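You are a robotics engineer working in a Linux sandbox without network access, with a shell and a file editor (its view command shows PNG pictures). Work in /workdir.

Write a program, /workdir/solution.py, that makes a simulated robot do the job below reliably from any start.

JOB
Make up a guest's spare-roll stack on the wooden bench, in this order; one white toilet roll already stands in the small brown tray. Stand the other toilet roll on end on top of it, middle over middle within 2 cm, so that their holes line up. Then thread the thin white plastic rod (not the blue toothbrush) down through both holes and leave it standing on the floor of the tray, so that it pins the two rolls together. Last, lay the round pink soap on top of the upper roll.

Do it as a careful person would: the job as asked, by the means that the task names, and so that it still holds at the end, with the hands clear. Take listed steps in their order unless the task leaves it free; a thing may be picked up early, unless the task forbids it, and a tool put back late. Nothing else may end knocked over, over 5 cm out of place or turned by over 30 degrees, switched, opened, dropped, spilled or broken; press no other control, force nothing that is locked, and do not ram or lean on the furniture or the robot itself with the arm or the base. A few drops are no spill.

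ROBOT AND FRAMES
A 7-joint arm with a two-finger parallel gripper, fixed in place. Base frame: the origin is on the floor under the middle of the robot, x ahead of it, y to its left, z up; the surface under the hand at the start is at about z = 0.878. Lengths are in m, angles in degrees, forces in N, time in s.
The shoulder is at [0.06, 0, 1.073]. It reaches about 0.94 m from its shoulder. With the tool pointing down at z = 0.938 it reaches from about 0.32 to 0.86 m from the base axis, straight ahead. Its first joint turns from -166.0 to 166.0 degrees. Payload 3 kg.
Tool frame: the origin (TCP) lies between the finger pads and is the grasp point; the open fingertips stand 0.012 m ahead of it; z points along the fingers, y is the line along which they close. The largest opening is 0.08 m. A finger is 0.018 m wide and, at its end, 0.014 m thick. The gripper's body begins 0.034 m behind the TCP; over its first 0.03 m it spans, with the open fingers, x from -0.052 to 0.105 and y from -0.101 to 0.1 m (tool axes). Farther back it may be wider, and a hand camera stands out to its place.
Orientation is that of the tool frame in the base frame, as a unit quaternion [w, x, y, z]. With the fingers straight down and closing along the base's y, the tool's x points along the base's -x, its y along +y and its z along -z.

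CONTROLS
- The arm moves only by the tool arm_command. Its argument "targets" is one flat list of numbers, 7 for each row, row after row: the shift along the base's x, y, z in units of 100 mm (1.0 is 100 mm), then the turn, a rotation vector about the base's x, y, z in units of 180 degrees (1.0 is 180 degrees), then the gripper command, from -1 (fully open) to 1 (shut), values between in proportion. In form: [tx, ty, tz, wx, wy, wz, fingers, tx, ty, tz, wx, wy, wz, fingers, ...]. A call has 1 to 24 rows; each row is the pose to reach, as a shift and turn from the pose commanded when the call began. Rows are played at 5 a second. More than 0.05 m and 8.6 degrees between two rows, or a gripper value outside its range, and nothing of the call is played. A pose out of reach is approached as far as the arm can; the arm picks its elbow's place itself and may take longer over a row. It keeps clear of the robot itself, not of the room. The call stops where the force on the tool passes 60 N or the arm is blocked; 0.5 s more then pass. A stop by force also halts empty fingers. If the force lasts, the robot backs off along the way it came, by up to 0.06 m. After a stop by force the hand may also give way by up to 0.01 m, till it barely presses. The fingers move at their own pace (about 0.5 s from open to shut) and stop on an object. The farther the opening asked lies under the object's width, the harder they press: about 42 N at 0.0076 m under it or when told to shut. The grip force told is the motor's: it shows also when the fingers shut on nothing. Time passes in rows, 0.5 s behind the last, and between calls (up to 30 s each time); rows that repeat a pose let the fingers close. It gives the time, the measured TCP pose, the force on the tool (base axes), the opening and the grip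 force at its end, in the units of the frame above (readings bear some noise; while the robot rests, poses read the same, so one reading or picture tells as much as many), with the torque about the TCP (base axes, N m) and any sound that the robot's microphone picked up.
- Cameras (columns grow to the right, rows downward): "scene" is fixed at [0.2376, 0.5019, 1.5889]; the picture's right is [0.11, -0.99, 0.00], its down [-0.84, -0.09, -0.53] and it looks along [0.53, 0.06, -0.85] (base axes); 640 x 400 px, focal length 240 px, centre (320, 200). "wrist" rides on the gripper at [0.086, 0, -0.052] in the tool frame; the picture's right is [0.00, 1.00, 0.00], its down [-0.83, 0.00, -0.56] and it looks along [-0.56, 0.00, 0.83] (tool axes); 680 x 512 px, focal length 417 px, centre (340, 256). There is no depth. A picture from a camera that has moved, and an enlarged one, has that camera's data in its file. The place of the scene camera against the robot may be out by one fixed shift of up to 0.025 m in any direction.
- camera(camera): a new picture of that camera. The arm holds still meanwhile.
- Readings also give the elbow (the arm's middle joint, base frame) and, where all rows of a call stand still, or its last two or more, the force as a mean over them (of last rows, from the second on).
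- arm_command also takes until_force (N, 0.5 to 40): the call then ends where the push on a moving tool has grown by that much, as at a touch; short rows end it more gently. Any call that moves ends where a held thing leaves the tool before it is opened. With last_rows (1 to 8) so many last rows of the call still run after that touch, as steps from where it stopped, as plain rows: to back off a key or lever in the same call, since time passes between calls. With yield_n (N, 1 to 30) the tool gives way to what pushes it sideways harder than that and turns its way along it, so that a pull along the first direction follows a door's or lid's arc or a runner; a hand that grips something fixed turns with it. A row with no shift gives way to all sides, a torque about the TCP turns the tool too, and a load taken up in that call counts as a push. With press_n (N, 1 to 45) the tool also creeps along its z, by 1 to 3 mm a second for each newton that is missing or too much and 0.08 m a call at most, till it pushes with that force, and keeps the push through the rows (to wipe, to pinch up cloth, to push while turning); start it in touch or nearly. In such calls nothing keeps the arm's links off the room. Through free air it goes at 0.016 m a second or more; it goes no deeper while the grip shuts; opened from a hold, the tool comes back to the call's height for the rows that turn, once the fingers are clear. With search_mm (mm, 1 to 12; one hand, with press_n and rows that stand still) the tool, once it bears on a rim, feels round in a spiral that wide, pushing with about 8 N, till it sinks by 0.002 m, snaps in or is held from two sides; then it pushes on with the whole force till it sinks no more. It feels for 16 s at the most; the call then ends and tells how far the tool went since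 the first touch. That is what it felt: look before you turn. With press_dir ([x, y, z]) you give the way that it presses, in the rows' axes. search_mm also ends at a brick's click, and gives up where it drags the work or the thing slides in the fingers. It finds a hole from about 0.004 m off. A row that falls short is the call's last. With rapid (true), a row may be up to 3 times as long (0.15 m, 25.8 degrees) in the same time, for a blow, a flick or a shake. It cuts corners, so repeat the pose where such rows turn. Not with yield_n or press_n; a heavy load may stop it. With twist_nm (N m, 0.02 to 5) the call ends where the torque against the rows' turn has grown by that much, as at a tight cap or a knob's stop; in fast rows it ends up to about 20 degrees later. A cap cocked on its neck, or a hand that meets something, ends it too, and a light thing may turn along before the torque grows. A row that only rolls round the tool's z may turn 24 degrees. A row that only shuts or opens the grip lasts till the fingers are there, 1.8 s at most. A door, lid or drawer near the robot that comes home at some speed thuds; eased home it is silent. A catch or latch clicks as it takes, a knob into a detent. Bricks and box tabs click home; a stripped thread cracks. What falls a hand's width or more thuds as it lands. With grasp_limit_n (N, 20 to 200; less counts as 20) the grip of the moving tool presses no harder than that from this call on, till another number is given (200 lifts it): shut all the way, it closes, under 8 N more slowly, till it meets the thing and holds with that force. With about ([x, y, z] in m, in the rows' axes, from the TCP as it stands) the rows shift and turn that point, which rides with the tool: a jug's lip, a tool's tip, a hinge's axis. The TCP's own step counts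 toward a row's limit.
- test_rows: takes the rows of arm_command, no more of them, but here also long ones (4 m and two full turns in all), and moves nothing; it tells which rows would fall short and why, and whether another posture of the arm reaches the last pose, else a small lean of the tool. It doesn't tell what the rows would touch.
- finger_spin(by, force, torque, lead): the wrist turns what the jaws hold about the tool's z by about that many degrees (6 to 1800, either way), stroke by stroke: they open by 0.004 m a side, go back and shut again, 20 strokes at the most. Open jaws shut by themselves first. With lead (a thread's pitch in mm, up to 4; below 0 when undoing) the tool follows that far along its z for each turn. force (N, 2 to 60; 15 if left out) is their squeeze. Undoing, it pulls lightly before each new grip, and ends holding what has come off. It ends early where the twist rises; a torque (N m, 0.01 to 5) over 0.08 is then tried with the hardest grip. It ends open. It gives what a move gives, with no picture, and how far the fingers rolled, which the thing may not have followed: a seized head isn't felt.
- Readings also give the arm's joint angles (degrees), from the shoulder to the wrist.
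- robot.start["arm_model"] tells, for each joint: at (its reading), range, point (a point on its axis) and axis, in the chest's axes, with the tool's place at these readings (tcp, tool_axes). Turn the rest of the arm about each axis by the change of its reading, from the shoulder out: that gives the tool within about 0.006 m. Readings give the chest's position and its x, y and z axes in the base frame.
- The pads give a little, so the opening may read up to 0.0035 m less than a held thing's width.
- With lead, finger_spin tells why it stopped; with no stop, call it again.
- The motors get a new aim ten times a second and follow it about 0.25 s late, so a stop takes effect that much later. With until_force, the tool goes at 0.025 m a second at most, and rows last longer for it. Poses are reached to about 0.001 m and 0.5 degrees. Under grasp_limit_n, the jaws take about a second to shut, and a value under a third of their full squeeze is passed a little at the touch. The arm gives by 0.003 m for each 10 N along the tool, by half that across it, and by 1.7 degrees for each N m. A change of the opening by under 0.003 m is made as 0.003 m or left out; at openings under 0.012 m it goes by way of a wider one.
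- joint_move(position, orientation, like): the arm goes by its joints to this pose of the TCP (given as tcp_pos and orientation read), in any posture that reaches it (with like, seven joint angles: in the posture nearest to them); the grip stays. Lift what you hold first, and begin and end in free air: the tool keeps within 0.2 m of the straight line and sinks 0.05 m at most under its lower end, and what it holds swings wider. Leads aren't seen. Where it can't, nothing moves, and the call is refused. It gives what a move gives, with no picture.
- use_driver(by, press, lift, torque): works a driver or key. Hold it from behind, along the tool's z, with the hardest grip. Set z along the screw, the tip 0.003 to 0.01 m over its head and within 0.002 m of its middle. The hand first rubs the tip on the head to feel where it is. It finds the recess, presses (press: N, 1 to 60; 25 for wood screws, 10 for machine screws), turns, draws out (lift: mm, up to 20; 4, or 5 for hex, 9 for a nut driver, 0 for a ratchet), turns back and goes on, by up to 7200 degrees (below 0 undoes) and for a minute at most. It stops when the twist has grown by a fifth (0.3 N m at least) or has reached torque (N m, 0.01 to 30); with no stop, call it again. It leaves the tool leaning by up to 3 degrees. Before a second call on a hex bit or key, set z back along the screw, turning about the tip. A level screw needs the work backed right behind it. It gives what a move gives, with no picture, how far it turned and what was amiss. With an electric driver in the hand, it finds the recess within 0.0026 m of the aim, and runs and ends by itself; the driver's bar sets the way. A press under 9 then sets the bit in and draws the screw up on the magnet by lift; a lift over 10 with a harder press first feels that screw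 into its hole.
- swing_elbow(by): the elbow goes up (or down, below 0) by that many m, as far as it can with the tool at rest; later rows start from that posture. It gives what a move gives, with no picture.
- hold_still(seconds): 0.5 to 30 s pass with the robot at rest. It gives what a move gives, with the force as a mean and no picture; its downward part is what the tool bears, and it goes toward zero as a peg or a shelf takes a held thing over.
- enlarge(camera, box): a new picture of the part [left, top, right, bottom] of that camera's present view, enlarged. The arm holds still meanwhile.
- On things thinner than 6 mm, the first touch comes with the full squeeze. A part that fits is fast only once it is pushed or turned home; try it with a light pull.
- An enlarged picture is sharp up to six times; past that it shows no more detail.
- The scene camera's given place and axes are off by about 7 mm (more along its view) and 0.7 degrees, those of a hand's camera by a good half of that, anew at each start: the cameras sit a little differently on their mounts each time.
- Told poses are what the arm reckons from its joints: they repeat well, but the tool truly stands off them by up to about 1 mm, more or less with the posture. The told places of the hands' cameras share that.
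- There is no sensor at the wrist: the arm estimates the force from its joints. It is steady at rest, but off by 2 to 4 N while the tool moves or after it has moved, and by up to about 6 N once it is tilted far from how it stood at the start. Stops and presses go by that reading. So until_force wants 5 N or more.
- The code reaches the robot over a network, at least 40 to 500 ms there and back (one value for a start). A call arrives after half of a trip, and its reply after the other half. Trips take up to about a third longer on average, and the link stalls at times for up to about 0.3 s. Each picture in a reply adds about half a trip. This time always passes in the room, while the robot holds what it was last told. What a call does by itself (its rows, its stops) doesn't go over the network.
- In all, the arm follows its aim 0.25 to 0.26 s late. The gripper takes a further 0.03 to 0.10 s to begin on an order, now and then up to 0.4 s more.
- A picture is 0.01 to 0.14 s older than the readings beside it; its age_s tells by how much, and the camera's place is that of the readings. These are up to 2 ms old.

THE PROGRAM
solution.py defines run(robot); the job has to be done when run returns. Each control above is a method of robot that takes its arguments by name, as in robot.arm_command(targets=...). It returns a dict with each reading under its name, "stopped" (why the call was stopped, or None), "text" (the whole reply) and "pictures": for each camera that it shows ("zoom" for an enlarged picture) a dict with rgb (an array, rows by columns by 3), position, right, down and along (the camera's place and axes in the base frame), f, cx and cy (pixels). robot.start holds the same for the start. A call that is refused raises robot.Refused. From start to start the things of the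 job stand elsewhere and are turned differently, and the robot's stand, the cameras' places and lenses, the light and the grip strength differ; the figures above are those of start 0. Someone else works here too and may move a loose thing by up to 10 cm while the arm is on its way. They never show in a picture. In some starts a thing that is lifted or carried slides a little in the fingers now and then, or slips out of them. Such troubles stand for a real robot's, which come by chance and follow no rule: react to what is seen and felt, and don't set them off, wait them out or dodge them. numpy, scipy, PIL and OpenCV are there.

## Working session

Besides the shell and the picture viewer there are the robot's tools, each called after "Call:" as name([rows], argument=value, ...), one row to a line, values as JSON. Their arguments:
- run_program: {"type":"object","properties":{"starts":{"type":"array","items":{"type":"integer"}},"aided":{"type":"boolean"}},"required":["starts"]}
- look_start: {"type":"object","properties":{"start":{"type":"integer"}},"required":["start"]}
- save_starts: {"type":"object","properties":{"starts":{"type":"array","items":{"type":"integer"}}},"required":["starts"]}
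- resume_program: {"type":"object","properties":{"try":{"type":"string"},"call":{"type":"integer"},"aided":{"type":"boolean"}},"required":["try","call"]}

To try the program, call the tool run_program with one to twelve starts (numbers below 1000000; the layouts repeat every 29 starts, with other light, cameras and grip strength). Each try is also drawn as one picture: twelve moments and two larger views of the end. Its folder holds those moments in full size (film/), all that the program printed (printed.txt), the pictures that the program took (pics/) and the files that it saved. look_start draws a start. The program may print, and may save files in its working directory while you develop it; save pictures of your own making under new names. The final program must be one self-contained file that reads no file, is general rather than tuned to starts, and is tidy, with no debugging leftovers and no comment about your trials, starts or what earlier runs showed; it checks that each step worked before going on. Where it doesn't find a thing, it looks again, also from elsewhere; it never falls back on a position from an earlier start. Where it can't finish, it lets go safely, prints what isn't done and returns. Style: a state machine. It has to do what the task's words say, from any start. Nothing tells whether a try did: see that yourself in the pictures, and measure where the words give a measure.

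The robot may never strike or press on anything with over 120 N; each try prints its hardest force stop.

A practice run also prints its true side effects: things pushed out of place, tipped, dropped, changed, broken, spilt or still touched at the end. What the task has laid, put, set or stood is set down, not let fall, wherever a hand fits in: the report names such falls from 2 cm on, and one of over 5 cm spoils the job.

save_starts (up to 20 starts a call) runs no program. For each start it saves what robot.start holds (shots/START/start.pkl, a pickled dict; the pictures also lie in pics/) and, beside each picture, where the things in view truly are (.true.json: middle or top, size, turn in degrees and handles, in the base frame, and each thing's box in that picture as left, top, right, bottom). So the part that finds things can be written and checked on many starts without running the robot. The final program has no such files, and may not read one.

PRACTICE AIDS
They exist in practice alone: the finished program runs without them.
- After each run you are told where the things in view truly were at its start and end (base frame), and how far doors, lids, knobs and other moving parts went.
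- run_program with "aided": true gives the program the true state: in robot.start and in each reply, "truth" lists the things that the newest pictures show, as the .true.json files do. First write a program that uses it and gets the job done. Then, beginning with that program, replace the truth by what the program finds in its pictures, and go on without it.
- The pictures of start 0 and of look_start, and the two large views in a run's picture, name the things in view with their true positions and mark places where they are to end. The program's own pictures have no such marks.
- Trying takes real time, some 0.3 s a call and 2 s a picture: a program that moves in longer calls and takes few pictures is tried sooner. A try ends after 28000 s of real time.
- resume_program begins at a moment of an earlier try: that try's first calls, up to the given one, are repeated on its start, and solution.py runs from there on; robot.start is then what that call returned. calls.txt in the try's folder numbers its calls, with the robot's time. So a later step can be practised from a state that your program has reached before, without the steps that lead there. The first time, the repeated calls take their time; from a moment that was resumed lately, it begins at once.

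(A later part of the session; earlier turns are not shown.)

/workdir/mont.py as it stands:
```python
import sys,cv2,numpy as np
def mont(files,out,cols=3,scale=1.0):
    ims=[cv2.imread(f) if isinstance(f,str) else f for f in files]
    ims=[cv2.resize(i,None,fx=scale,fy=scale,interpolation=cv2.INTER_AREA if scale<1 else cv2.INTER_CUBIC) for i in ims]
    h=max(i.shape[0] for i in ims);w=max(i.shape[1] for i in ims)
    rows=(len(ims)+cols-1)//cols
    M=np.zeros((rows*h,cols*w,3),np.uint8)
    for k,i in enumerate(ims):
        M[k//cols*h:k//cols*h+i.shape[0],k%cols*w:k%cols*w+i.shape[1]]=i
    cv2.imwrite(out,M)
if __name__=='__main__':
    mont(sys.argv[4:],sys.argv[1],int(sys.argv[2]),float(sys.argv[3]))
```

View /workdir/v/a.png

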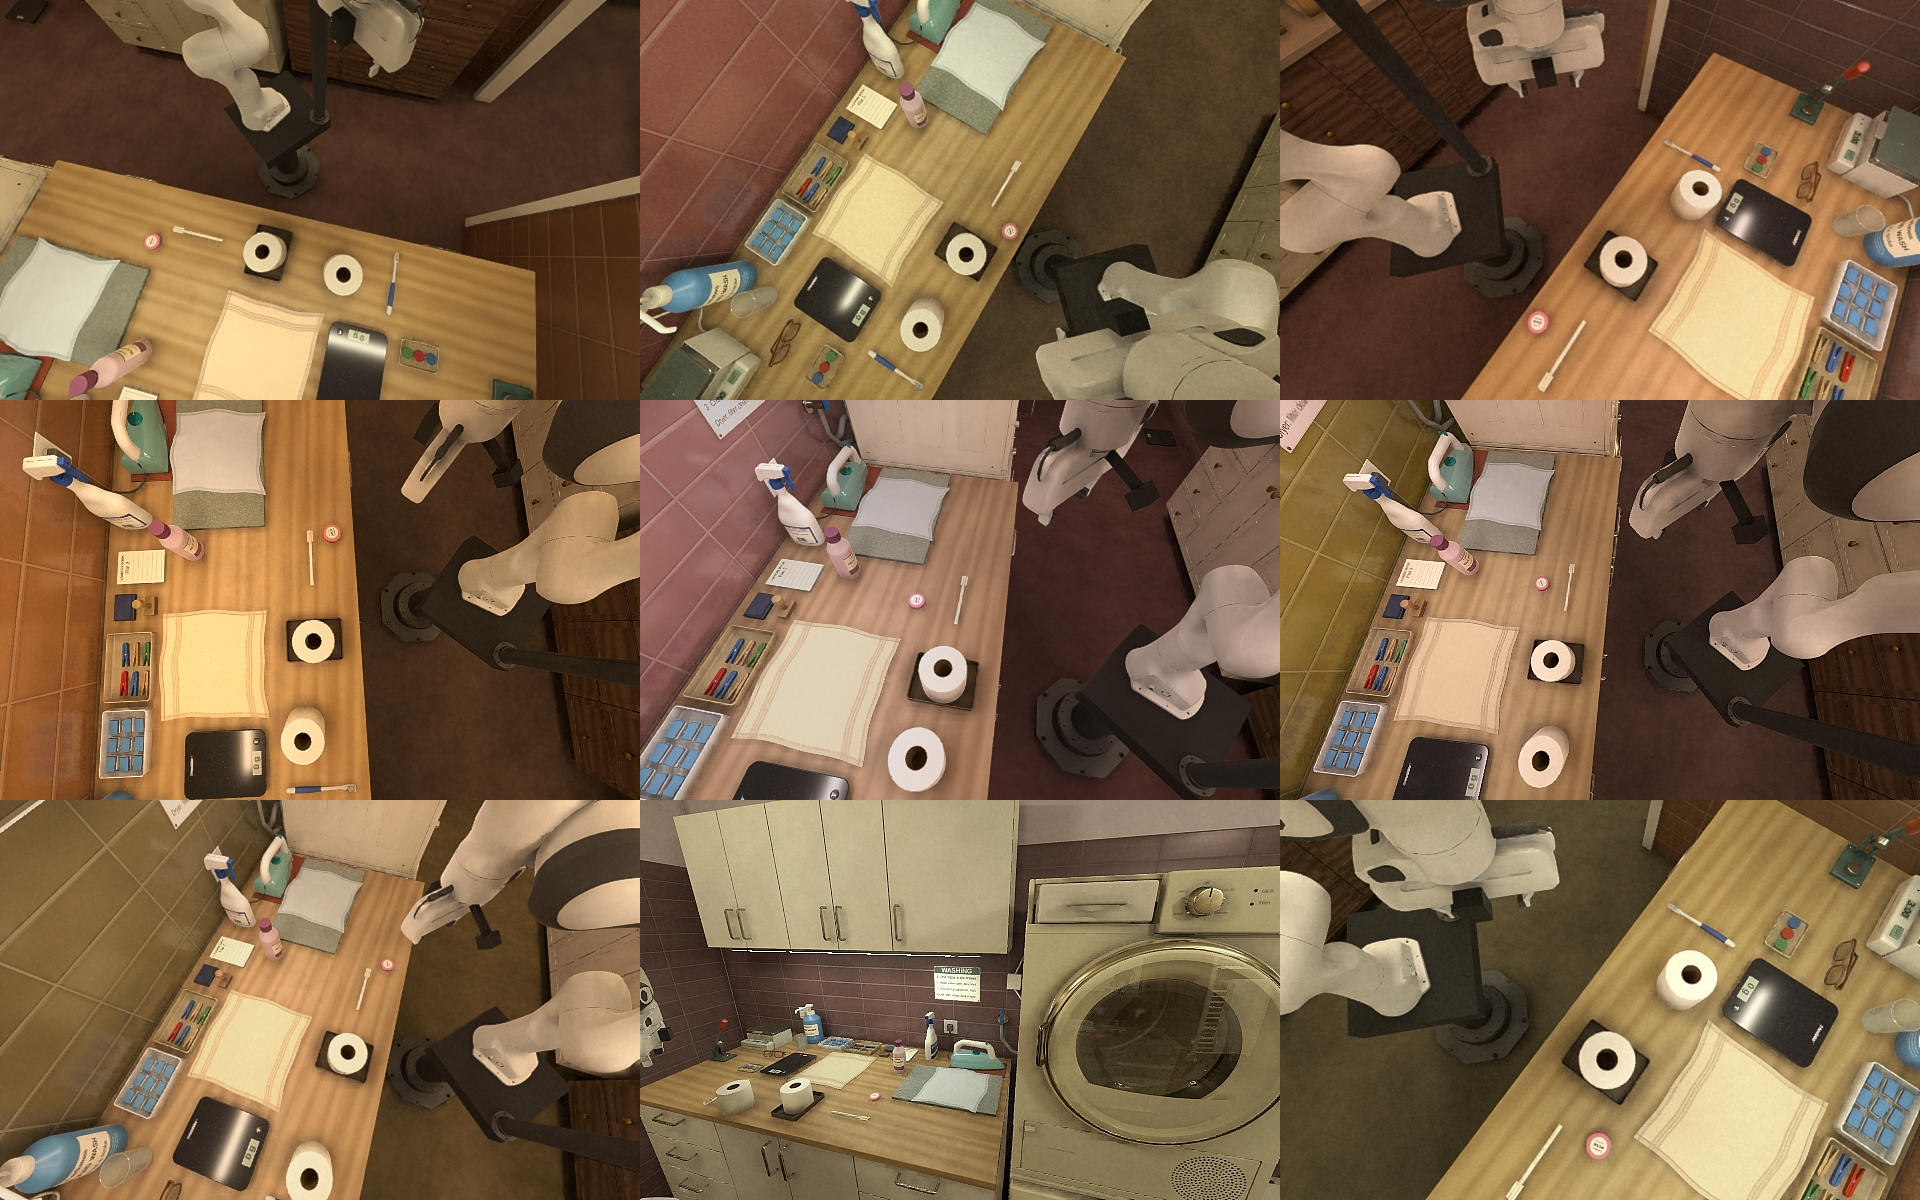

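```bash
cd /workdir; python3 mont.py v/a.png 3 0.9 shots/{2,3,8,9,14,19}/pics/000_wrist.png;  python3 mont.py v/b.png 2 1.4 shots/{8,16,39,10}/pics/000_scene.png
```

```text
(no output)
```

View /workdir/v/a.png

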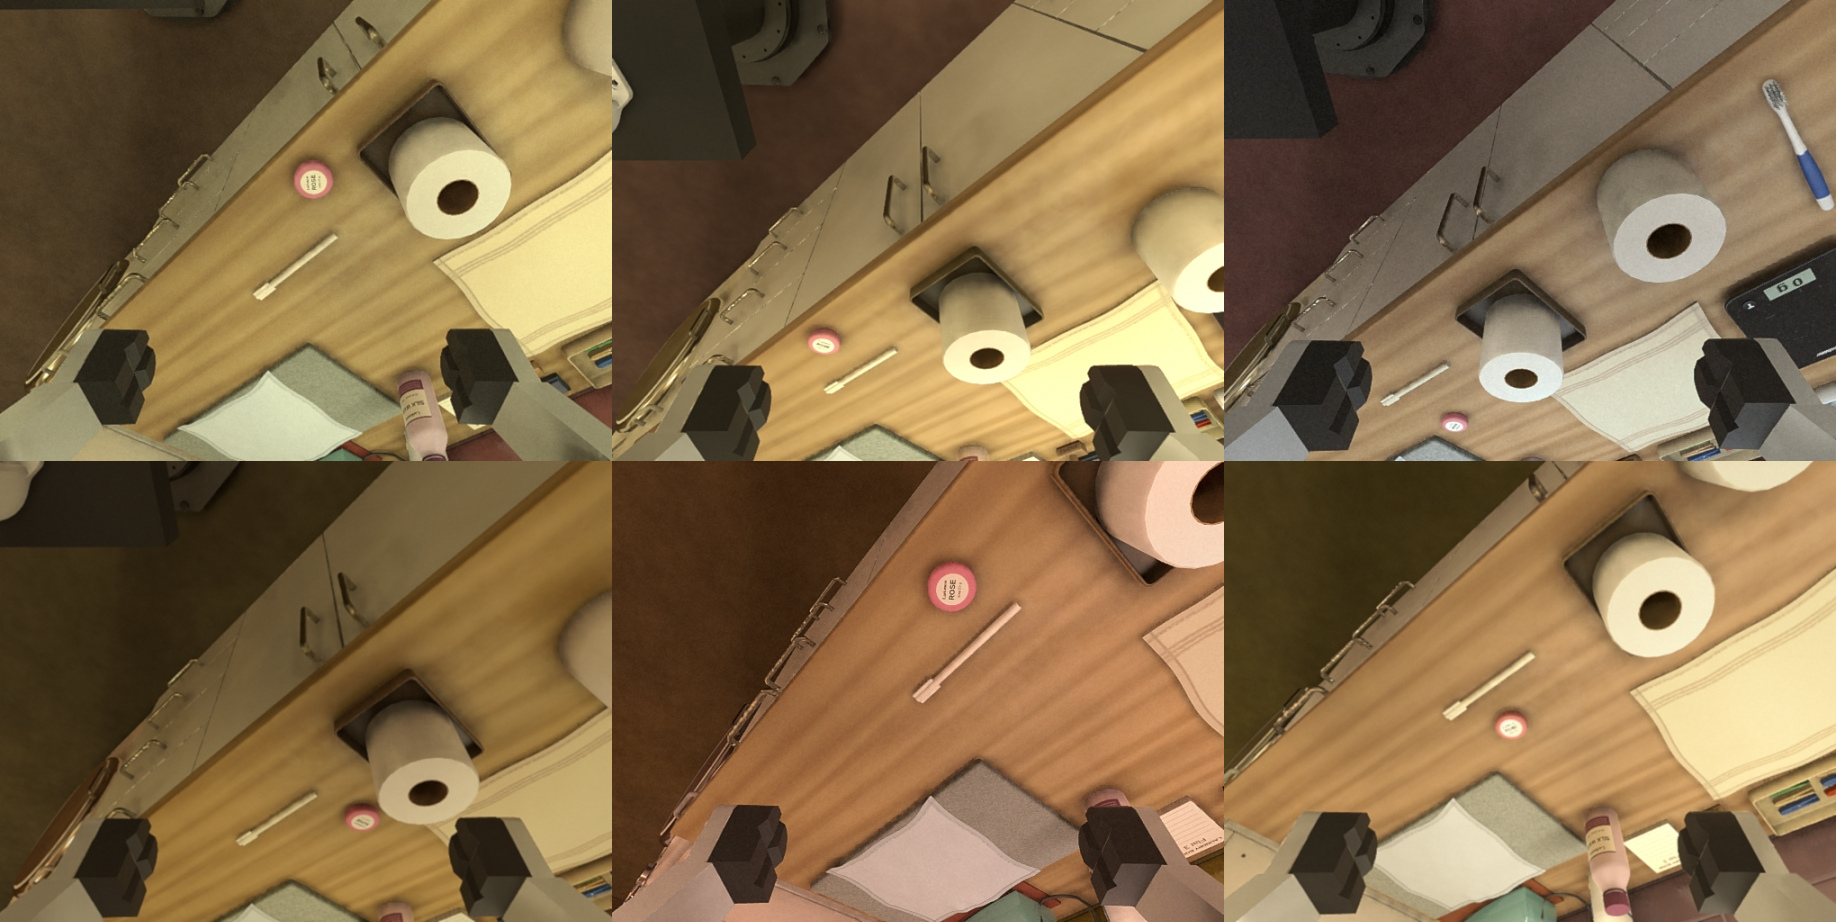

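View /workdir/v/b.png

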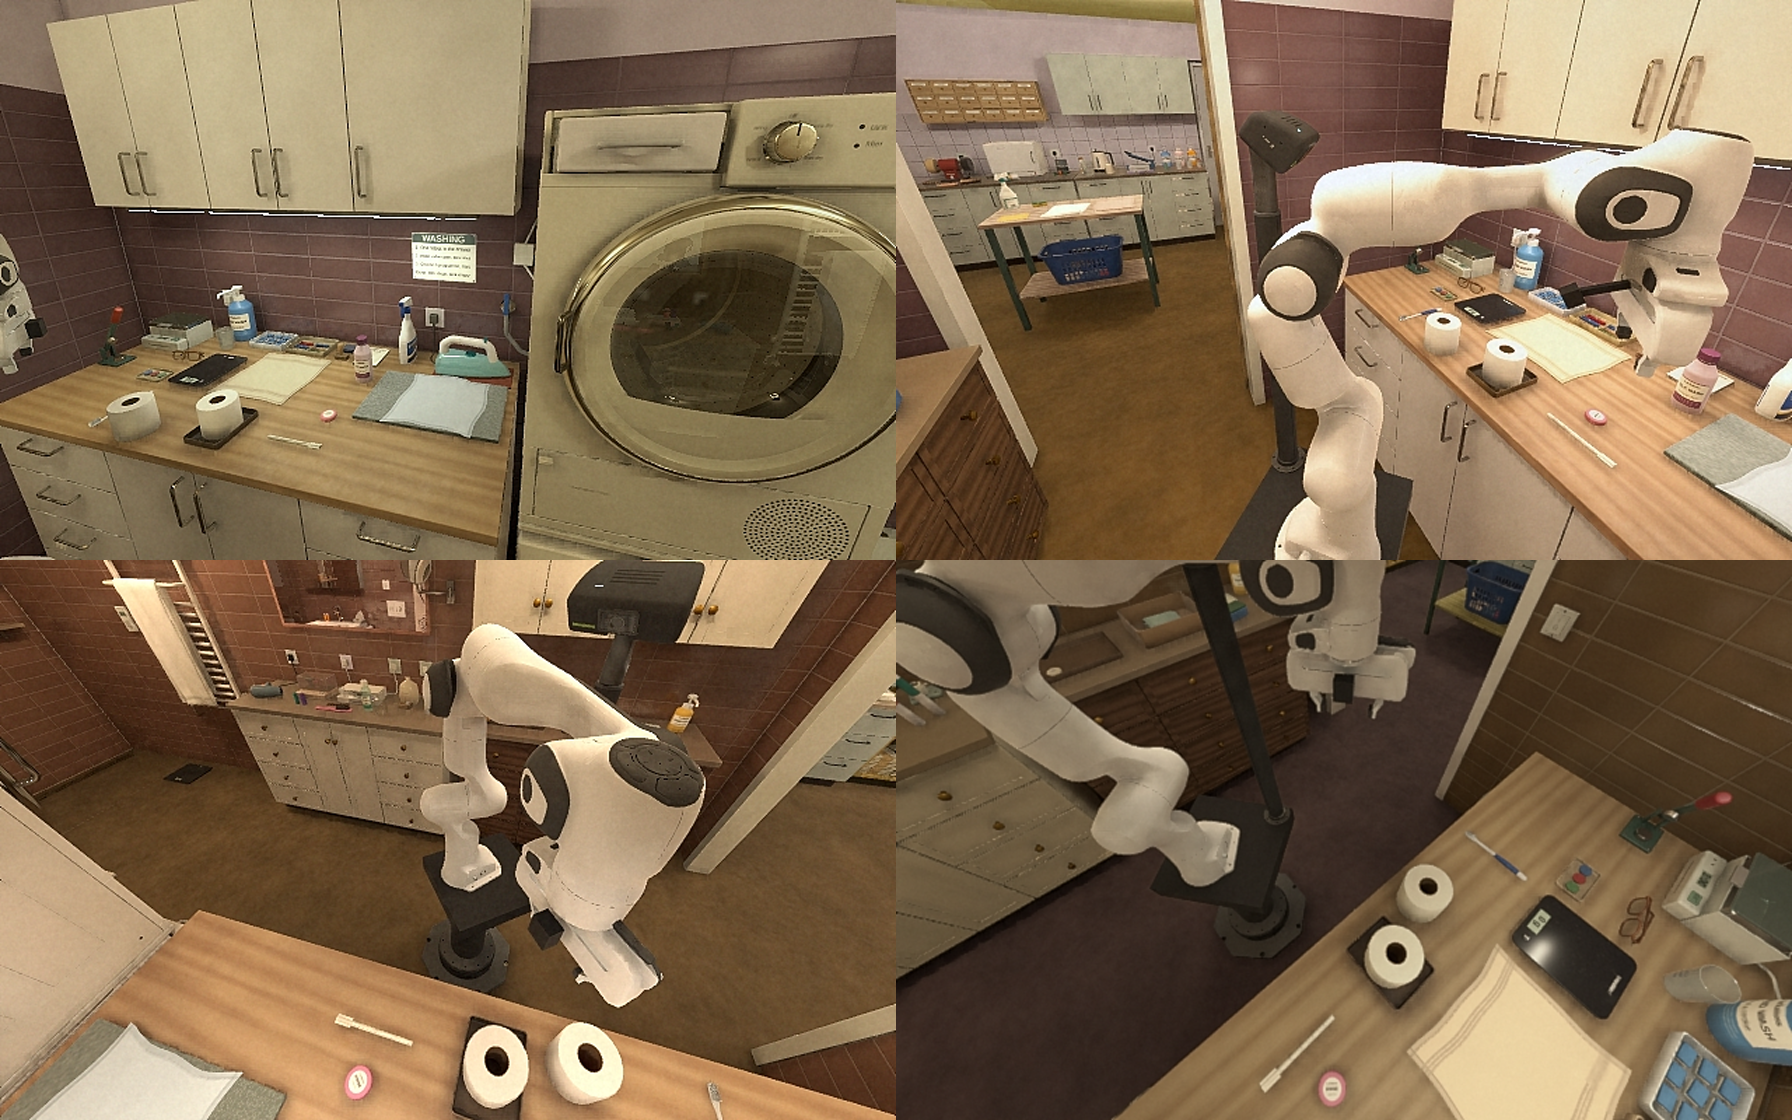

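```bash
cd /workdir; mkdir -p dev; cat > dev/base.py <<'E'
import numpy as np, cv2, pickle
from scipy.spatial.transform import Rotation as Rot
np.set_printoptions(precision=4, suppress=True, linewidth=160)
UP=np.array([0,0,1.])
def unit(v):
    v=np.asarray(v,float); return v/np.linalg.norm(v)
def heading(a): return np.array([np.cos(np.radians(a)),np.sin(np.radians(a)),0.])
def frame(z,x):
    z=unit(z); x=unit(x-z*(x@z)); return np.column_stack([x,np.cross(z,x),z])
def down(a): return frame(-UP,-heading(a))
class Hand:
    def __init__(s,robot):
        s.robot=robot; s.take(robot.start); s.cp,s.cR=s.p.copy(),s.R.copy(); s.open=0.08
    def take(s,r):
        s.r=r; s.p=np.array(r['tcp_pos']); q=r['orientation']; s.R=Rot.from_quat([q[1],q[2],q[3],q[0]]).as_matrix()
        s.gap=r['finger_gap']; s.f=np.array(r['force']); return r
    def log(s,t=''):
        r=s.r
        print(t,'t=%.1f'%r['time_s'],'p',s.p,'err',(s.p-s.cp)*1000,'rot %.2f'%np.degrees(Rot.from_matrix(s.R@s.cR.T).magnitude()),'F',s.f,'T',r['ft_torque'],'gap',s.gap,r['finger_force'],'q',r['joint angles'],r['stopped'])
    def move(s,p=None,R=None,open=None,step=0.04,turn=7.5,hold=0,**kw):
        p=s.cp.copy() if p is None else np.array(p,float); R=s.cR.copy() if R is None else R
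        if open is not None: s.open=open
        g=1-2*s.open/0.08
        p0,R0=s.cp.copy(),s.cR.copy()
        rv=Rot.from_matrix(R@R0.T).as_rotvec()
        n=int(max(1,np.ceil(np.linalg.norm(p-p0)/step),np.ceil(np.degrees(np.linalg.norm(rv))/turn)))
        ts=list(np.arange(1,n+1)/n)+[1.]*hold
        while ts:
            c,ts=ts[:24],ts[24:]
            rows=[]
            for t in c:
                pp=p0+t*(p-p0); RR=Rot.from_rotvec(rv*t).as_matrix()@R0
                rows+=list((pp-s.cp)*10)+list(Rot.from_matrix(RR@s.cR.T).as_rotvec()/np.pi)+[g]
            s.take(s.robot.arm_command(targets=[float(x) for x in rows],**kw))
            s.cp,s.cR=pp,RR
            if s.r['stopped']:
                s.cp=s.p.copy(); 
                if np.linalg.norm(rv)>1e-3: s.cR=s.R.copy()
                break
        return s.r
def things(r):
    t=r['truth']
    return t
E
cat > dev/e1.py <<'E'
def run(robot):
    h=Hand(robot)
    T=robot.start['truth']; print(T)
    if isinstance(T,dict): T=T['things']
    rolls=[np.array(t['centre']) for t in T if t['name']=='toilet roll']
    rod=[t for t in T if t['name']=='stirring rod'][0]; soap=np.array([t for t in T if t['name']=='guest soap'][0]['centre'])
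    S=np.array([.06,0,0])
    for a,yaw,r,z in [(35,35,.42,1.25),(55,55,.42,1.25),(80,80,.45,1.25),(80,30,.55,1.2),(35,100,.55,1.2)]:
        h.move(S+heading(a)*r+UP*z,down(yaw)); h.log('view'); print(list(h.r.keys()),list(h.r['pictures'].keys()))
        r=robot.camera(camera='wrist')
    print(r['text'],list(r.keys())); print(h.r['text'])
    c=np.array(rod['centre'])
    h.move(c+UP*0.07-heading(42)*0.0,down(42)); robot.camera(camera='wrist')
    u=heading(-48)
    h.move(c+u*0.07+UP*0.03,down(42)); robot.camera(camera='wrist')
    h.move(soap+UP*0.04,down(42)); robot.camera(camera='wrist')
    h.move(soap+UP*0.2)
    top=rolls[1]+UP*0.049
    h.move(top+UP*0.08,down(60)); robot.camera(camera='wrist')
    for op in [0.0,0.006,0.010,0.014,0.018,0.024]:
        h.move(top+UP*0.025,open=op,hold=4); h.log('above %.3f'%op)
        if op==0: robot.camera(camera='wrist')
        h.move(top-UP*0.03,step=0.003,until_force=6); h.log('probe'); print('   tip depth',top[2]-(h.p[2]-0.012))
        if op==0: print(h.r['text']); robot.camera(camera='wrist')
        h.move(hold=2); h.log('still')
        h.move(top+UP*0.025,step=0.01)
    h.move(top+UP*0.08,open=0.08); robot.camera(camera='wrist')
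E
cat dev/base.py dev/e1.py > solution.py
```

```text
(no output)
```

Call:
run_program(starts=[0], aided=true)

```text
start 0: the program ran to its end; ended at 58 s after 47 calls; force stops 0; side effects: none; picture: runs/003_start0/film.png
truly, at the start (base frame, m): toilet roll middle [0.235, 0.654, 0.927], turned -70.0 degrees; toilet roll middle [0.337, 0.495, 0.93], turned -138.0 degrees; stirring rod middle [0.501, 0.313, 0.882], turned -138.0 degrees; tag tray top [0.337, 0.495, 0.881], turned -138.0 degrees; guest soap middle [0.49, 0.172, 0.886], turned -63.0 degrees
truly, at the end (base frame, m): toilet roll middle [0.235, 0.654, 0.927], turned -70.0 degrees; toilet roll middle [0.337, 0.495, 0.93], turned -138.0 degrees; stirring rod middle [0.501, 0.313, 0.882], turned -138.0 degrees; guest soap middle [0.49, 0.172, 0.886], turned -63.0 degrees; tag tray middle [0.337, 0.495, 0.888], turned -138.0 degrees; flannel middle [0.519, 0.731, 0.88], its own corners [[0.296, 0.742, 0.88], [0.5, 0.519, 0.88], [0.729, 0.719, 0.88], [0.525, 0.942, 0.88]], 100% lying open; kitchen scale tare button middle [0.285, 0.805, 0.897], slid to -0.0 (shut 0.0, open 0.002); toothbrush middle [0.069, 0.792, 0.886], turned -138.0 degrees; kitchen scale middle [0.312, 0.903, 0.886], turned -48.0 degrees
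truly, parts that move: kitchen scale tare button slides from 0 (shut) to 2 (open) mm: -0 at the start, -0 to -0 on the way, -0 at the end; top mending drawer slides from 0 (shut) to 578 (open) mm: 0 at the start, 0 to 0 on the way, 0 at the end
 0.03, 0.01] gap 0.0101 0.1 q [44.8, 8.8, 16.4, 120.2, -3.2, 51.4, 3.2] stopped in row 6: the force on the tool changed by as much as was asked; the commanded pose now lies on the row's line, as far along as the tool got
   tip depth -9.999999999987796e-05
still t=38.8 p [0.3374 0.4951 0.9914] err [0.  0.  0.3] rot 0.28 F [ 0.4 -1.2  2.3] T [0.06, 0.05, 0.01] gap 0.0101 0.1 q [44.8, 8.7, 16.4, 120.2, -3.2, 51.4, 3.2] None
above 0.014 t=41.2 p [0.3375 0.4952 1.0039] err [ 0.5  0.2 -0.1] rot 0.28 F [-1.   0.7  1.4] T [0.0, -0.09, -0.12] gap 0.0139 0.0 q [44.6, 7.7, 16.6, 119.5, -2.8, 53.0, 2.9] None
probe t=43.3 p [0.3365 0.4948 0.9895] err [0. 0. 0.] rot 0.25 F [-1.1 -0.4  2.5] T [-0.03, 0.02, -0.08] gap 0.0139 0.1 q [44.6, 8.9, 16.6, 120.4, -3.2, 51.2, 3.2] stopped in row 8: the force on the tool changed by as much as was asked; the commanded pose now lies on the row's line, as far along as the tool got
   tip depth 0.0015000000000000568
still t=44.5 p [0.3365 0.4949 0.9899] err [0.  0.1 0.4] rot 0.15 F [-1.  -0.6  2.5] T [-0.01, 0.03, -0.08] gap 0.0139 0.0 q [44.6, 8.8, 16.6, 120.4, -3.2, 51.2, 3.2] None
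above 0.018 t=47.0 p [0.3374 0.4947 1.004 ] err [ 0.4 -0.3  0. ] rot 0.19 F [-0.2  0.6  1.8] T [-0.14, -0.06, -0.17] gap 0.018 0.1 q [44.5, 7.7, 16.7, 119.5, -2.8, 53.0, 2.9] None
probe t=48.9 p [0.3374 0.4954 0.9905] err [0. 0. 0.] rot 0.19 F [-0.8 -1.9  1.9] T [0.1, 0.08, -0.11] gap 0.018 0.0 q [44.5, 8.9, 16.7, 120.2, -3.3, 51.2, 3.2] stopped in row 7: the force on the tool changed by as much as was asked; the commanded pose now lies on the row's line, as far along as the tool got
   tip depth 0.000500000000000056
still t=50.1 p [0.3374 0.4954 0.9908] err [0.  0.  0.3] rot 0.19 F [-0.6 -1.6  2. ] T [0.1, 0.1, -0.1] gap 0.018 0.1 q [44.5, 8.8, 16.7, 120.2, -3.3, 51.2, 3.2] None
above 0.024 t=52.6 p [0.3366 0.4952 1.0043] err [-0.4  0.2  0.3] rot 0.19 F [ 0.5 -0.9  0.5] T [0.0, 0.22, -0.32] gap 0.024 0.1 q [44.3, 7.7, 16.9, 119.5, -2.8, 53.0, 3.0] None
probe t=54.4 p [0.337  0.4952 0.991 ] err [0. 0. 0.] rot 0.19 F [ 0.1 -2.1  1.9] T [0.28, 0.09, 0.0] gap 0.024 0.1 q [44.3, 8.8, 16.9, 120.3, -3.3, 51.3, 3.3] stopped in row 6: the force on the tool changed by as much as was asked; the commanded pose now lies on the row's line, as far along as the tool got
   tip depth 1.1102230246251565e-16
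still t=55.6 p [0.337  0.4952 0.9913] err [0.  0.  0.3] rot 0.19 F [-0.1 -2.2  1.9] T [0.28, 0.06, 0.0] gap 0.024 0.0 q [44.3, 8.7, 16.9, 120.3, -3.2, 51.3, 3.2] None
```

```bash
cd /workdir; ls runs/003_start0 runs/003_start0/pics; head -c 7500 runs/003_start0/printed.txt | tail -c 6500; head -5 runs/003_start0/calls.txt | cut -c1-200
```

```text
runs/003_start0:
calls.txt
film
film.png
pics
printed.txt
solution.py

runs/003_start0/pics:
000_scene.json
000_scene.png
000_wrist.json
000_wrist.png
002_wrist.json
002_wrist.png
004_wrist.json
004_wrist.png
007_wrist.json
007_wrist.png
009_wrist.json
009_wrist.png
011_wrist.json
011_wrist.png
014_wrist.json
014_wrist.png
016_wrist.json
016_wrist.png
018_wrist.json
018_wrist.png
022_wrist.json
022_wrist.png
024_wrist.json
024_wrist.png
027_wrist.json
027_wrist.png
056_wrist.json
056_wrist.png
about the tool's z of", 'chest position', 'chest axes', 'truth', 'pictures'] []
view t=3.1 p [0.3001 0.3444 1.2506] err [-0.8021  0.3561  0.6   ] rot 0.23 F [ 0.2 -1.   2.3] T [0.09, 0.08, -0.06] gap 0.0799 0.0 q [45.7, -24.9, 7.3, 117.6, 3.0, 86.9, -2.7] None
['stopped', 'text', 'time_s', 'tcp_pos', 'orientation', 'force', 'ft_torque', 'finger_gap', 'finger_force', 'joint angles', 'elbow', "joints allow a turn about the tool's z of", 'chest position', 'chest axes', 'truth', 'pictures'] []
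view t=5.0 p [0.1371 0.4435 1.2502] err [-1.0417  0.3365  0.2   ] rot 0.25 F [-0.9 -0.6  1.6] T [0.16, 0.03, -0.03] gap 0.0799 0.0 q [58.0, -20.5, 18.0, 112.8, 6.1, 86.6, -5.5] None
['stopped', 'text', 'time_s', 'tcp_pos', 'orientation', 'force', 'ft_torque', 'finger_gap', 'finger_force', 'joint angles', 'elbow', "joints allow a turn about the tool's z of", 'chest position', 'chest axes', 'truth', 'pictures'] []
view t=7.1 p [0.1552 0.542  1.1999] err [-0.3065  0.3557 -0.1   ] rot 0.31 F [-1.7 -0.4  1.9] T [0.0, -0.07, -0.15] gap 0.0799 0.1 q [52.6, -2.6, 26.8, 102.3, 1.1, 79.9, 49.4] None
['stopped', 'text', 'time_s', 'tcp_pos', 'orientation', 'force', 'ft_torque', 'finger_gap', 'finger_force', 'joint angles', 'elbow', "joints allow a turn about the tool's z of", 'chest position', 'chest axes', 'truth', 'pictures'] []
view t=9.9 p [0.5108 0.3147 1.2002] err [ 0.2664 -0.767   0.2   ] rot 0.32 F [-0.2  0.2  1.9] T [-0.08, 0.19, -0.03] gap 0.0799 0.1 q [35.5, -2.4, -0.6, 102.3, 0.1, 80.1, -65.4] None
['stopped', 'text', 'time_s', 'tcp_pos', 'orientation', 'force', 'ft_torque', 'finger_gap', 'finger_force', 'joint angles', 'elbow', "joints allow a turn about the tool's z of", 'chest position', 'chest axes', 'truth', 'pictures'] []
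taken ['stopped', 'text', 'taken', 'truth', 'pictures']
time_s: 9.9
tcp_pos: [0.5108, 0.3147, 1.2002]
orientation: [0.0, 0.768, -0.641, -0.001]
force: [-0.2, 0.2, 1.9]
ft_torque: [-0.08, 0.19, -0.03]
finger_gap: 0.0799
finger_force: 0.1
joint angles: [35.5, -2.4, -0.6, 102.3, 0.1, 80.1, -65.4]
elbow: [0.117, 0.0399, 1.392]
joints allow a turn about the tool's z of: [180.0, -140.0]
chest position: [-0.0001, -0.0, 1.0729]
chest axes: [[1.0, 0.0, 0.0], [0.0, 1.0, 0.0], [0.0, 0.0, 1.0]]
above 0.000 t=22.1 p [0.3366 0.4954 1.0046] err [-0.4  0.4  0.6] rot 0.15 F [ 1.1 -1.1  1.2] T [0.27, 0.09, -0.11] gap 0.0 31.0 q [45.3, 7.7, 16.0, 119.5, -2.7, 53.1, 2.8] None
probe t=25.7 p [0.337  0.4957 0.968 ] err [0. 0. 0.] rot 0.15 F [-0.5  1.   3.5] T [-0.15, 0.1, -0.06] gap 0.0 31.4 q [45.3, 10.8, 15.9, 121.4, -4.0, 48.2, 3.7] stopped in row 15: the force on the tool changed by as much as was asked; the commanded pose now lies on the row's line, as far along as the tool got
   tip depth 0.02300000000000013
time_s: 25.7
tcp_pos: [0.337, 0.4957, 0.968]
orientation: [0.001, -0.499, 0.866, 0.0]
force: [-0.5, 1.0, 3.5]
ft_torque: [-0.15, 0.1, -0.06]
finger_gap: 0.0
finger_force: 31.4
joint angles: [45.3, 10.8, 15.9, 121.4, -4.0, 48.2, 3.7]
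elbow: [0.14, 0.1131, 1.3688]
joints allow a turn about the tool's z of: [120.0, -240.0]
chest position: [-0.0, -0.0, 1.0729]
chest axes: [[1.0, 0.0, 0.0], [0.0, 1.0, 0.0], [0.0, 0.0, 1.0]]
stopped in row 15: the force on the tool changed by as much as was asked; the commanded pose now lies on the row's line, as far along as the tool got
still t=26.9 p [0.337  0.4957 0.968 ] err [0. 0. 0.] rot 0.15 F [-0.5  1.   3.2] T [-0.14, 0.11, -0.05] gap 0.0 31.4 q [45.3, 10.8, 15.9, 121.4, -4.0, 48.3, 3.7] None
above 0.006 t=30.0 p [0.337  0.4942 1.0041] err [ 0.  -0.8  0.1] rot 0.15 F [-0.6 -0.5  2.7] T [0.07, 0.09, -0.19] gap 0.006 0.2 q [44.9, 7.6, 16.3, 119.7, -2.7, 53.0, 2.8] None
probe t=32.1 p [0.3368 0.494  0.99  ] err [0. 0. 0.] rot 0.15 F [-0.9 -0.4  2.5] T [-0.05, -0.08, -0.16] gap 0.006 0.0 q [44.9, 8.7, 16.3, 120.4, -3.2, 51.2, 3.2] stopped in row 8: the force on the tool changed by as much as was asked; the commanded pose now lies on the row's line, as far along as the tool got
   tip depth 0.001000000000000112
still t=33.3 p [0.3368 0.494  0.9901] err [0.  0.  0.1] rot 0.15 F [-0.6  0.1  2.7] T [-0.06, -0.09, -0.15] gap 0.006 0.0 q [44.9, 8.7, 16.3, 120.5, -3.2, 51.2, 3.2] None
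above 0.010 t=35.8 p [0.3368 0.495  1.0035] err [-0.2  0.  -0.5] rot 0.28 F [0.2 0.  0.4] T [-0.1, 0.06, -0.03] gap 0.0101 0.0 q [44.8, 7.7, 16.4, 119.6, -2.8, 53.0, 2.9] None
probe t=37.6 p [0.3374 0.4951 0.9911] err [0. 0. 0.] rot 0.25 F [ 0.3 -1.   2. ] T [0.07, 0.03, 0.01] gap 0.0101 0.1 q [44.8, 8.8, 16.4, 120.2, -3.2, 51.4, 3.2] stopped in row 6: the force on the tool changed by as much as was asked; the commanded pose now lies on the row's line, as far along as the tool got
   tip depth -9.999999999987796e-05
still t=38.8 p [0.3374 0.4951 0.9914] err [0.  0.  0.3] rot 0.28 F [ 0.4 -1.2  2.3] T [0.06, 0.05, 0.01] gap 0.0101 0.1 q [44.8, 8.7, 16.4, 120.2, -3.2, 51.4, 3.2] None
above 0.014 t=41.2 p [0.3375 0.4952 1.0039] err [ 0.5  0.2 -0.1] rot 0.28 F [-1.   0.7  1.4] T [0.0, -0.09, -0.12] gap 0.0139 0.0 q [44.6, 7.7, 16.6, 119.5, -2.8, 53.0, 2.9] None
probe t=43.3 p [0.3365 0.4948 0.9895] err [0. 0. 0.] rot 0.25 F [-1.1 -0.4  2.5] T [-0.03, 0.02, -0.08] gap 0.0139 0.1 q [44.6, 8.9, 16.6, 120.4, -3.2, 51.2, 3.2] stopped in row 8: the force on the tool changed by as much as was asked; the commanded pose now lies on the row's line, as far along as the tool got
   tip depth 0.0015000000000000568
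still t=44.5 p [0.3365 0.4949 0.9899] err [0.  0.1 0.4] rot 0.15 F [-1.  -0.6  2.5] T [-0.01, 0.03, -0.08] gap 0.0139 0.0 q [44.6, 8.8, 16.6, 120.4, -3.2, 51.2, 3.2] None
above 0.018 t=47.0 p [0.3374 0.4947 1.004 ] err [ 0.4 -0.3  0. ] rot 0.19 F [-0.2  0.6  1.8] T [-0.14, -0.06, -0.17] gap 0.018 0.1 q [44.5, 7.7, 16.7, 119.5, -2.8, 53.0, 2.9] None
probe t=48.9 p [0.3374 0.4954 0.9905] err [0. 0. 0.] rot 0.19 F [-0.8 -1.9  1.9] T [0.1, 0.08, -0.11] gap 0.018 0.0 q [44.5, 8.9, 16.7, 120.2, -3.3, 51.2, 3.2] stopped in row 7: the force on the tool changed by as much as was asked; the commanded pose now lies on the row's line, as far along as the tool got
   tip depth 0.000500000000000056
still t=50.1 p [0.3374 0.4954 0.9908] err [0.  0.  0.3] rot 0.19 F [-0.6 -1.6  2. ] T [0.1, 0.1, -0.1] gap 0.018 0.1 q [44.5, 8.8, 16.7, 120.2, -3.3, 51.2, 3.2] None
above 0.024 t=52.6 p [0.3366 0.4952 1.0043] err [-0.4  0.2  0.3] rot 0.19 F [ 0.5 -0.9  0.5] T [0.0, 0.22, -0.32] gap 0.024 0.1 q [44.3, 7.7, 16.9, 119.5, -2.8, 53.0, 3.0] None
probe t=54.4 p [0.337  0.4952 0.991 ] err [0. 0. 0.] rot 0.1 1.7 s arm_command
2 1.8 s camera
3 3.1 s arm_command
4 3.2 s camera
5 5.0 s arm_command
```

```bash
cd /workdir; python3 mont.py v/a.png 3 0.95 runs/003_start0/pics/{004,014,016,018,022,027}_wrist.png; head -c 1000 runs/003_start0/printed.txt | head -1; cat runs/003_start0/pics/004_wrist.json
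```

```text
[{'name': 'toilet roll', 'centre': [0.235, 0.654, 0.927], 'size': [0.108, 0.105, 0.098], 'yaw': -70.0, 'tilt': 0, 'foot_top_z': [0.878, 0.976]}, {'name': 'toilet roll', 'centre': [0.337, 0.495, 0.93], 'size': [0.108, 0.105, 0.098], 'yaw': -138.0, 'tilt': 0, 'foot_top_z': [0.881, 0.979]}, {'name': 'stirring rod', 'centre': [0.501, 0.313, 0.882], 'size': [0.018, 0.01, 0.17], 'yaw': -138.0, 'tilt': 90, 'foot_top_z': [0.877, 0.887]}, {'name': 'tag tray', 'top': [0.337, 0.495, 0.881], 'size': [0.148, 0.108], 'yaw': -138.0}, {'name': 'guest soap', 'centre': [0.49, 0.172, 0.886], 'size': [0.056, 0.056, 0.017], 'yaw': -63.0, 'tilt': 0, 'foot_top_z': [0.877, 0.895]}]
{"position": [0.2507, 0.2747, 1.3017], "right": [-0.8188, 0.574, -0.0006], "down": [0.473, 0.6754, 0.5658], "along": [0.3252, 0.463, -0.8245], "f": 417.0, "cx": 340.0, "cy": 256.0, "age_s": 0.025}
```

View /workdir/v/a.png

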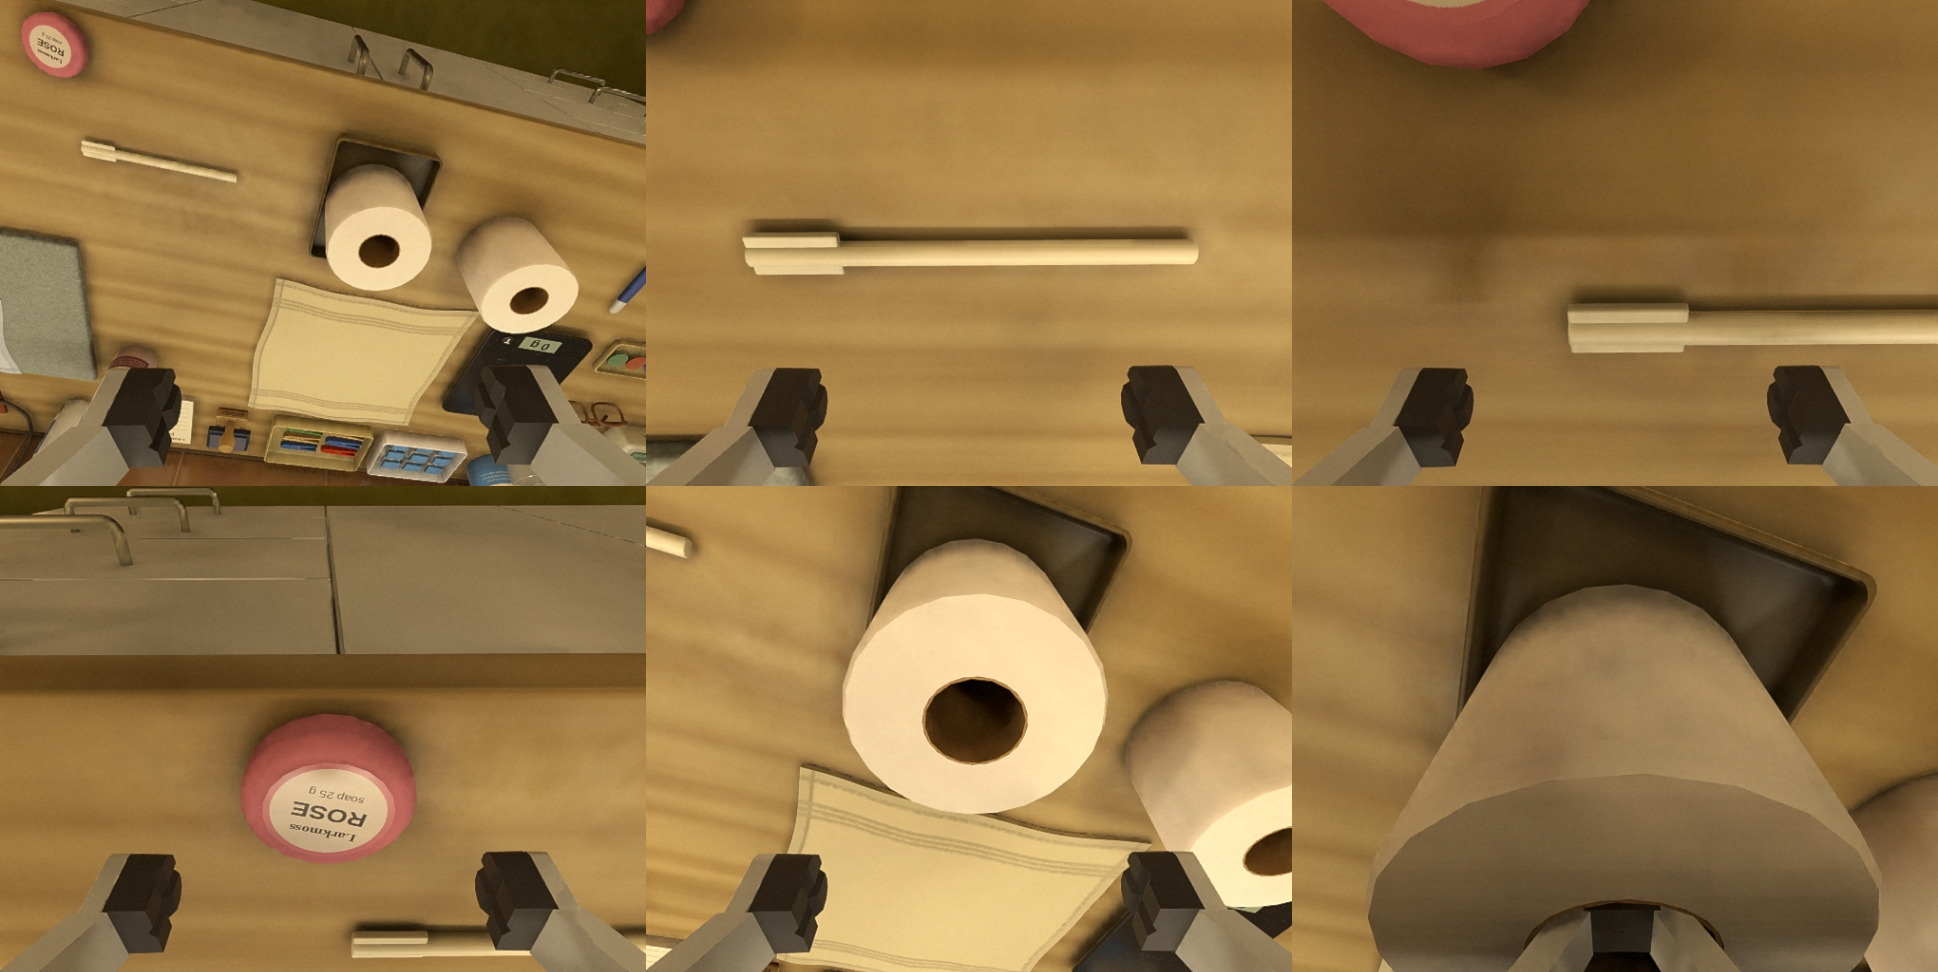

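```bash
cd /workdir; cat > dev/e2.py <<'E'
S=np.array([.06,0,1.073])
def az(p): return np.degrees(np.arctan2(p[1],p[0]-S[0]))
def lean(a,t):
    t=np.radians(t); return frame(heading(a)*np.sin(t)-UP*np.cos(t),-heading(a)*np.cos(t)-UP*np.sin(t))
def wristdist(p,t):
    t=np.radians(t); r=np.hypot(p[0]-S[0],p[1]); 
    return np.hypot(r-0.207*np.sin(t)-0.088*np.cos(t), p[2]-S[2]+0.207*np.cos(t)-0.088*np.sin(t))
def need(p):
    for t in range(0,60,2):
        if wristdist(p,t)<0.68: return t
    return 60
def run(robot):
    h=Hand(robot)
    def truth(tag,cam='wrist'):
        T=robot.camera(camera=cam)['truth']
        print('  TRUTH',tag,[(t['name'][-4:],t['centre'],t['yaw'],t['tilt']) for t in T if 'centre' in t and t['name'][-4:] in('roll',' rod','soap')])
        return T
    def get(T,n): return [t for t in T if t['name']==n]
    T=robot.start['truth']
    rolls=sorted([np.array(t['centre']) for t in get(T,'toilet roll')],key=lambda c:c[2])
    zb=rolls[0][2]-0.049
    for attempt in range(4):
        c=rolls[0]; a=az(c); side=heading(a-90)
        g=c+UP*0.049+side*0.0365; t=need(g+UP*0.08); R=lean(a,t)
        h.move(g+UP*0.08,R,open=0.055); h.log('over roll')
        T=truth('over roll'); rolls=sorted([np.array(t['centre']) for t in get(T,'toilet roll')],key=lambda c:c[2])
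        if np.linalg.norm(rolls[0]-c)>0.003: print('MOVED'); continue
        h.move(g+UP*0.02)
        T=truth('near roll'); rolls=sorted([np.array(t['centre']) for t in get(T,'toilet roll')],key=lambda c:c[2])
        if np.linalg.norm(rolls[0]-c)>0.003: print('MOVED'); continue
        d=0.018 if t<12 else 0.013
        h.move(g-UP*d,step=0.005,until_force=7); h.log('in roll')
        h.move(open=0,grasp_limit_n=20,hold=2); h.log('grip')
        h.move(h.cp+UP*0.02,step=0.01); h.log('lift'); truth('lift')
        h.move(h.cp+UP*0.105,step=0.02); h.log('lift'); T=truth('lift')
        if h.gap<0.02:
            print('LOST'); rolls=sorted([np.array(t['centre']) for t in get(T,'toilet roll')],key=lambda c:c[2]); continue
        break
    b=rolls[1]; a2=az(b); Rz=Rot.from_euler('z',a2-a,degrees=True).as_matrix()
    p=b+UP*(0.049+0.098-d)+Rz@side*0.0365
    h.move(p+UP*0.02,Rz@R,step=0.025); h.log('over'); truth('over')
    h.move(p-UP*0.01,step=0.003,until_force=5); h.log('set'); truth('set')
    h.move(open=0.052,hold=1); h.move(h.cp+UP*0.06,step=0.02); T=truth('released')
    top=b+UP*(0.049+0.098)
    for attempt in range(4):
        rod=get(T,'stirring rod')[0]; c=np.array(rod['centre']); ya=rod['yaw']+90   # towards paddle
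        R=down(ya)
        h.move([c[0],c[1],top[2]+0.06],R,open=0.035); h.log('over rod')
        h.move(c+UP*0.06); T=truth('over rod')
        if np.linalg.norm(get(T,'stirring rod')[0]['centre']-c)>0.003: print('MOVED'); continue
        h.move(c+UP*0.02); h.move(c,step=0.003,until_force=5); h.log('touch')
        h.move(h.p+UP*0.0015); h.move(open=0,hold=2); h.log('grip'); zg=h.p[2]-zb
        h.move(h.cp+UP*0.03,step=0.01); truth('lift'); h.log('lift')
        h.move([c[0],c[1],top[2]+0.05],step=0.03); T=truth('lift'); h.log('lift')
        if h.gap<0.004: print('LOST'); continue
        break
    o=heading(a2)
    h.move(top-o*0.02+UP*0.05,down(a2),step=0.03); h.move(top-o*0.02+UP*(zg+0.01))
    h.move(top-o*0.02+UP*(zg-0.005),step=0.003,until_force=5); h.log('lay'); truth('lay')
    h.move(open=0.03,hold=1); h.move(h.cp+UP*0.06,step=0.02); T=truth('laid')
    c=np.array(get(T,'stirring rod')[0]['centre']); e=c-o*0.085
    h.move(e-o*0.04+UP*0.05); 
    h.move(e-o*0.04,lean(a2,90)); h.log('behind'); truth('behind')
    h.move(e+o*0.002,step=0.005,until_force=8); h.log('at end'); truth('at end','scene')
    h.move(open=0,hold=2); h.log('grip'); truth('grip')
    h.move(h.cp+UP*0.03,step=0.01); h.log('lift'); truth('lift')
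    L=0.168; tip=top+UP*0.03
    t=need(tip+UP*L)
    t=min(t,14)
    for k in np.linspace(90,t,7)[1:]:
        R=lean(a2,k); h.move(tip+o*0.06*(k-t)/(90-t)-R[:,2]*L,R); h.log('turn')
    truth('upright')
    tip=top-UP*0.04; h.move(tip-R[:,2]*L,step=0.005,until_force=6); h.log('in'); truth('in')
    tip=top-UP*0.09; R=lean(a2,0); h.move(tip-R[:,2]*L,R,step=0.005,until_force=6); h.log('in')
    h.move(top+UP*0.005,step=0.004,until_force=6); h.log('down'); truth('down')
    h.move(open=0.02,hold=3); h.log('rel'); print(h.r['text'][-200:]); h.move(h.cp+UP*0.06); T=truth('released')
    for attempt in range(4):
        c=np.array(get(T,'guest soap')[0]['centre']); R=down(az(c)-80) if np.linalg.norm((c-top)[:2])<0.2 else down(az(c))
        if np.linalg.norm((c-top)[:2])<0.22:
            dd=top-c; R=down(np.degrees(np.arctan2(dd[1],dd[0])))
        h.move([c[0],c[1],top[2]+0.06],R,open=0.08); h.move(c+UP*0.06); h.log('over soap'); T=truth('over soap')
        if np.linalg.norm(get(T,'guest soap')[0]['centre']-c)>0.003: print('MOVED'); continue
        h.move([c[0],c[1],zb+0.0145],step=0.01); h.move(open=0,hold=2); h.log('grip')
        h.move(h.cp+UP*0.03,step=0.01); truth('lift'); h.log('lift')
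        h.move([c[0],c[1],top[2]+0.05],step=0.03); T=truth('lift'); h.log('lift')
        if h.gap<0.02: print('LOST'); continue
        break
    h.move(top+UP*0.05,down(a2),step=0.03); h.move(top+UP*0.025)
    h.move(top+UP*0.005,step=0.003,until_force=5); h.log('lay'); truth('lay')
    h.move(open=0.075,hold=1); h.move(h.cp+UP*0.08,step=0.02); T=truth('laid')
E
cat dev/base.py dev/e2.py > solution.py
```

```text
(no output)
```

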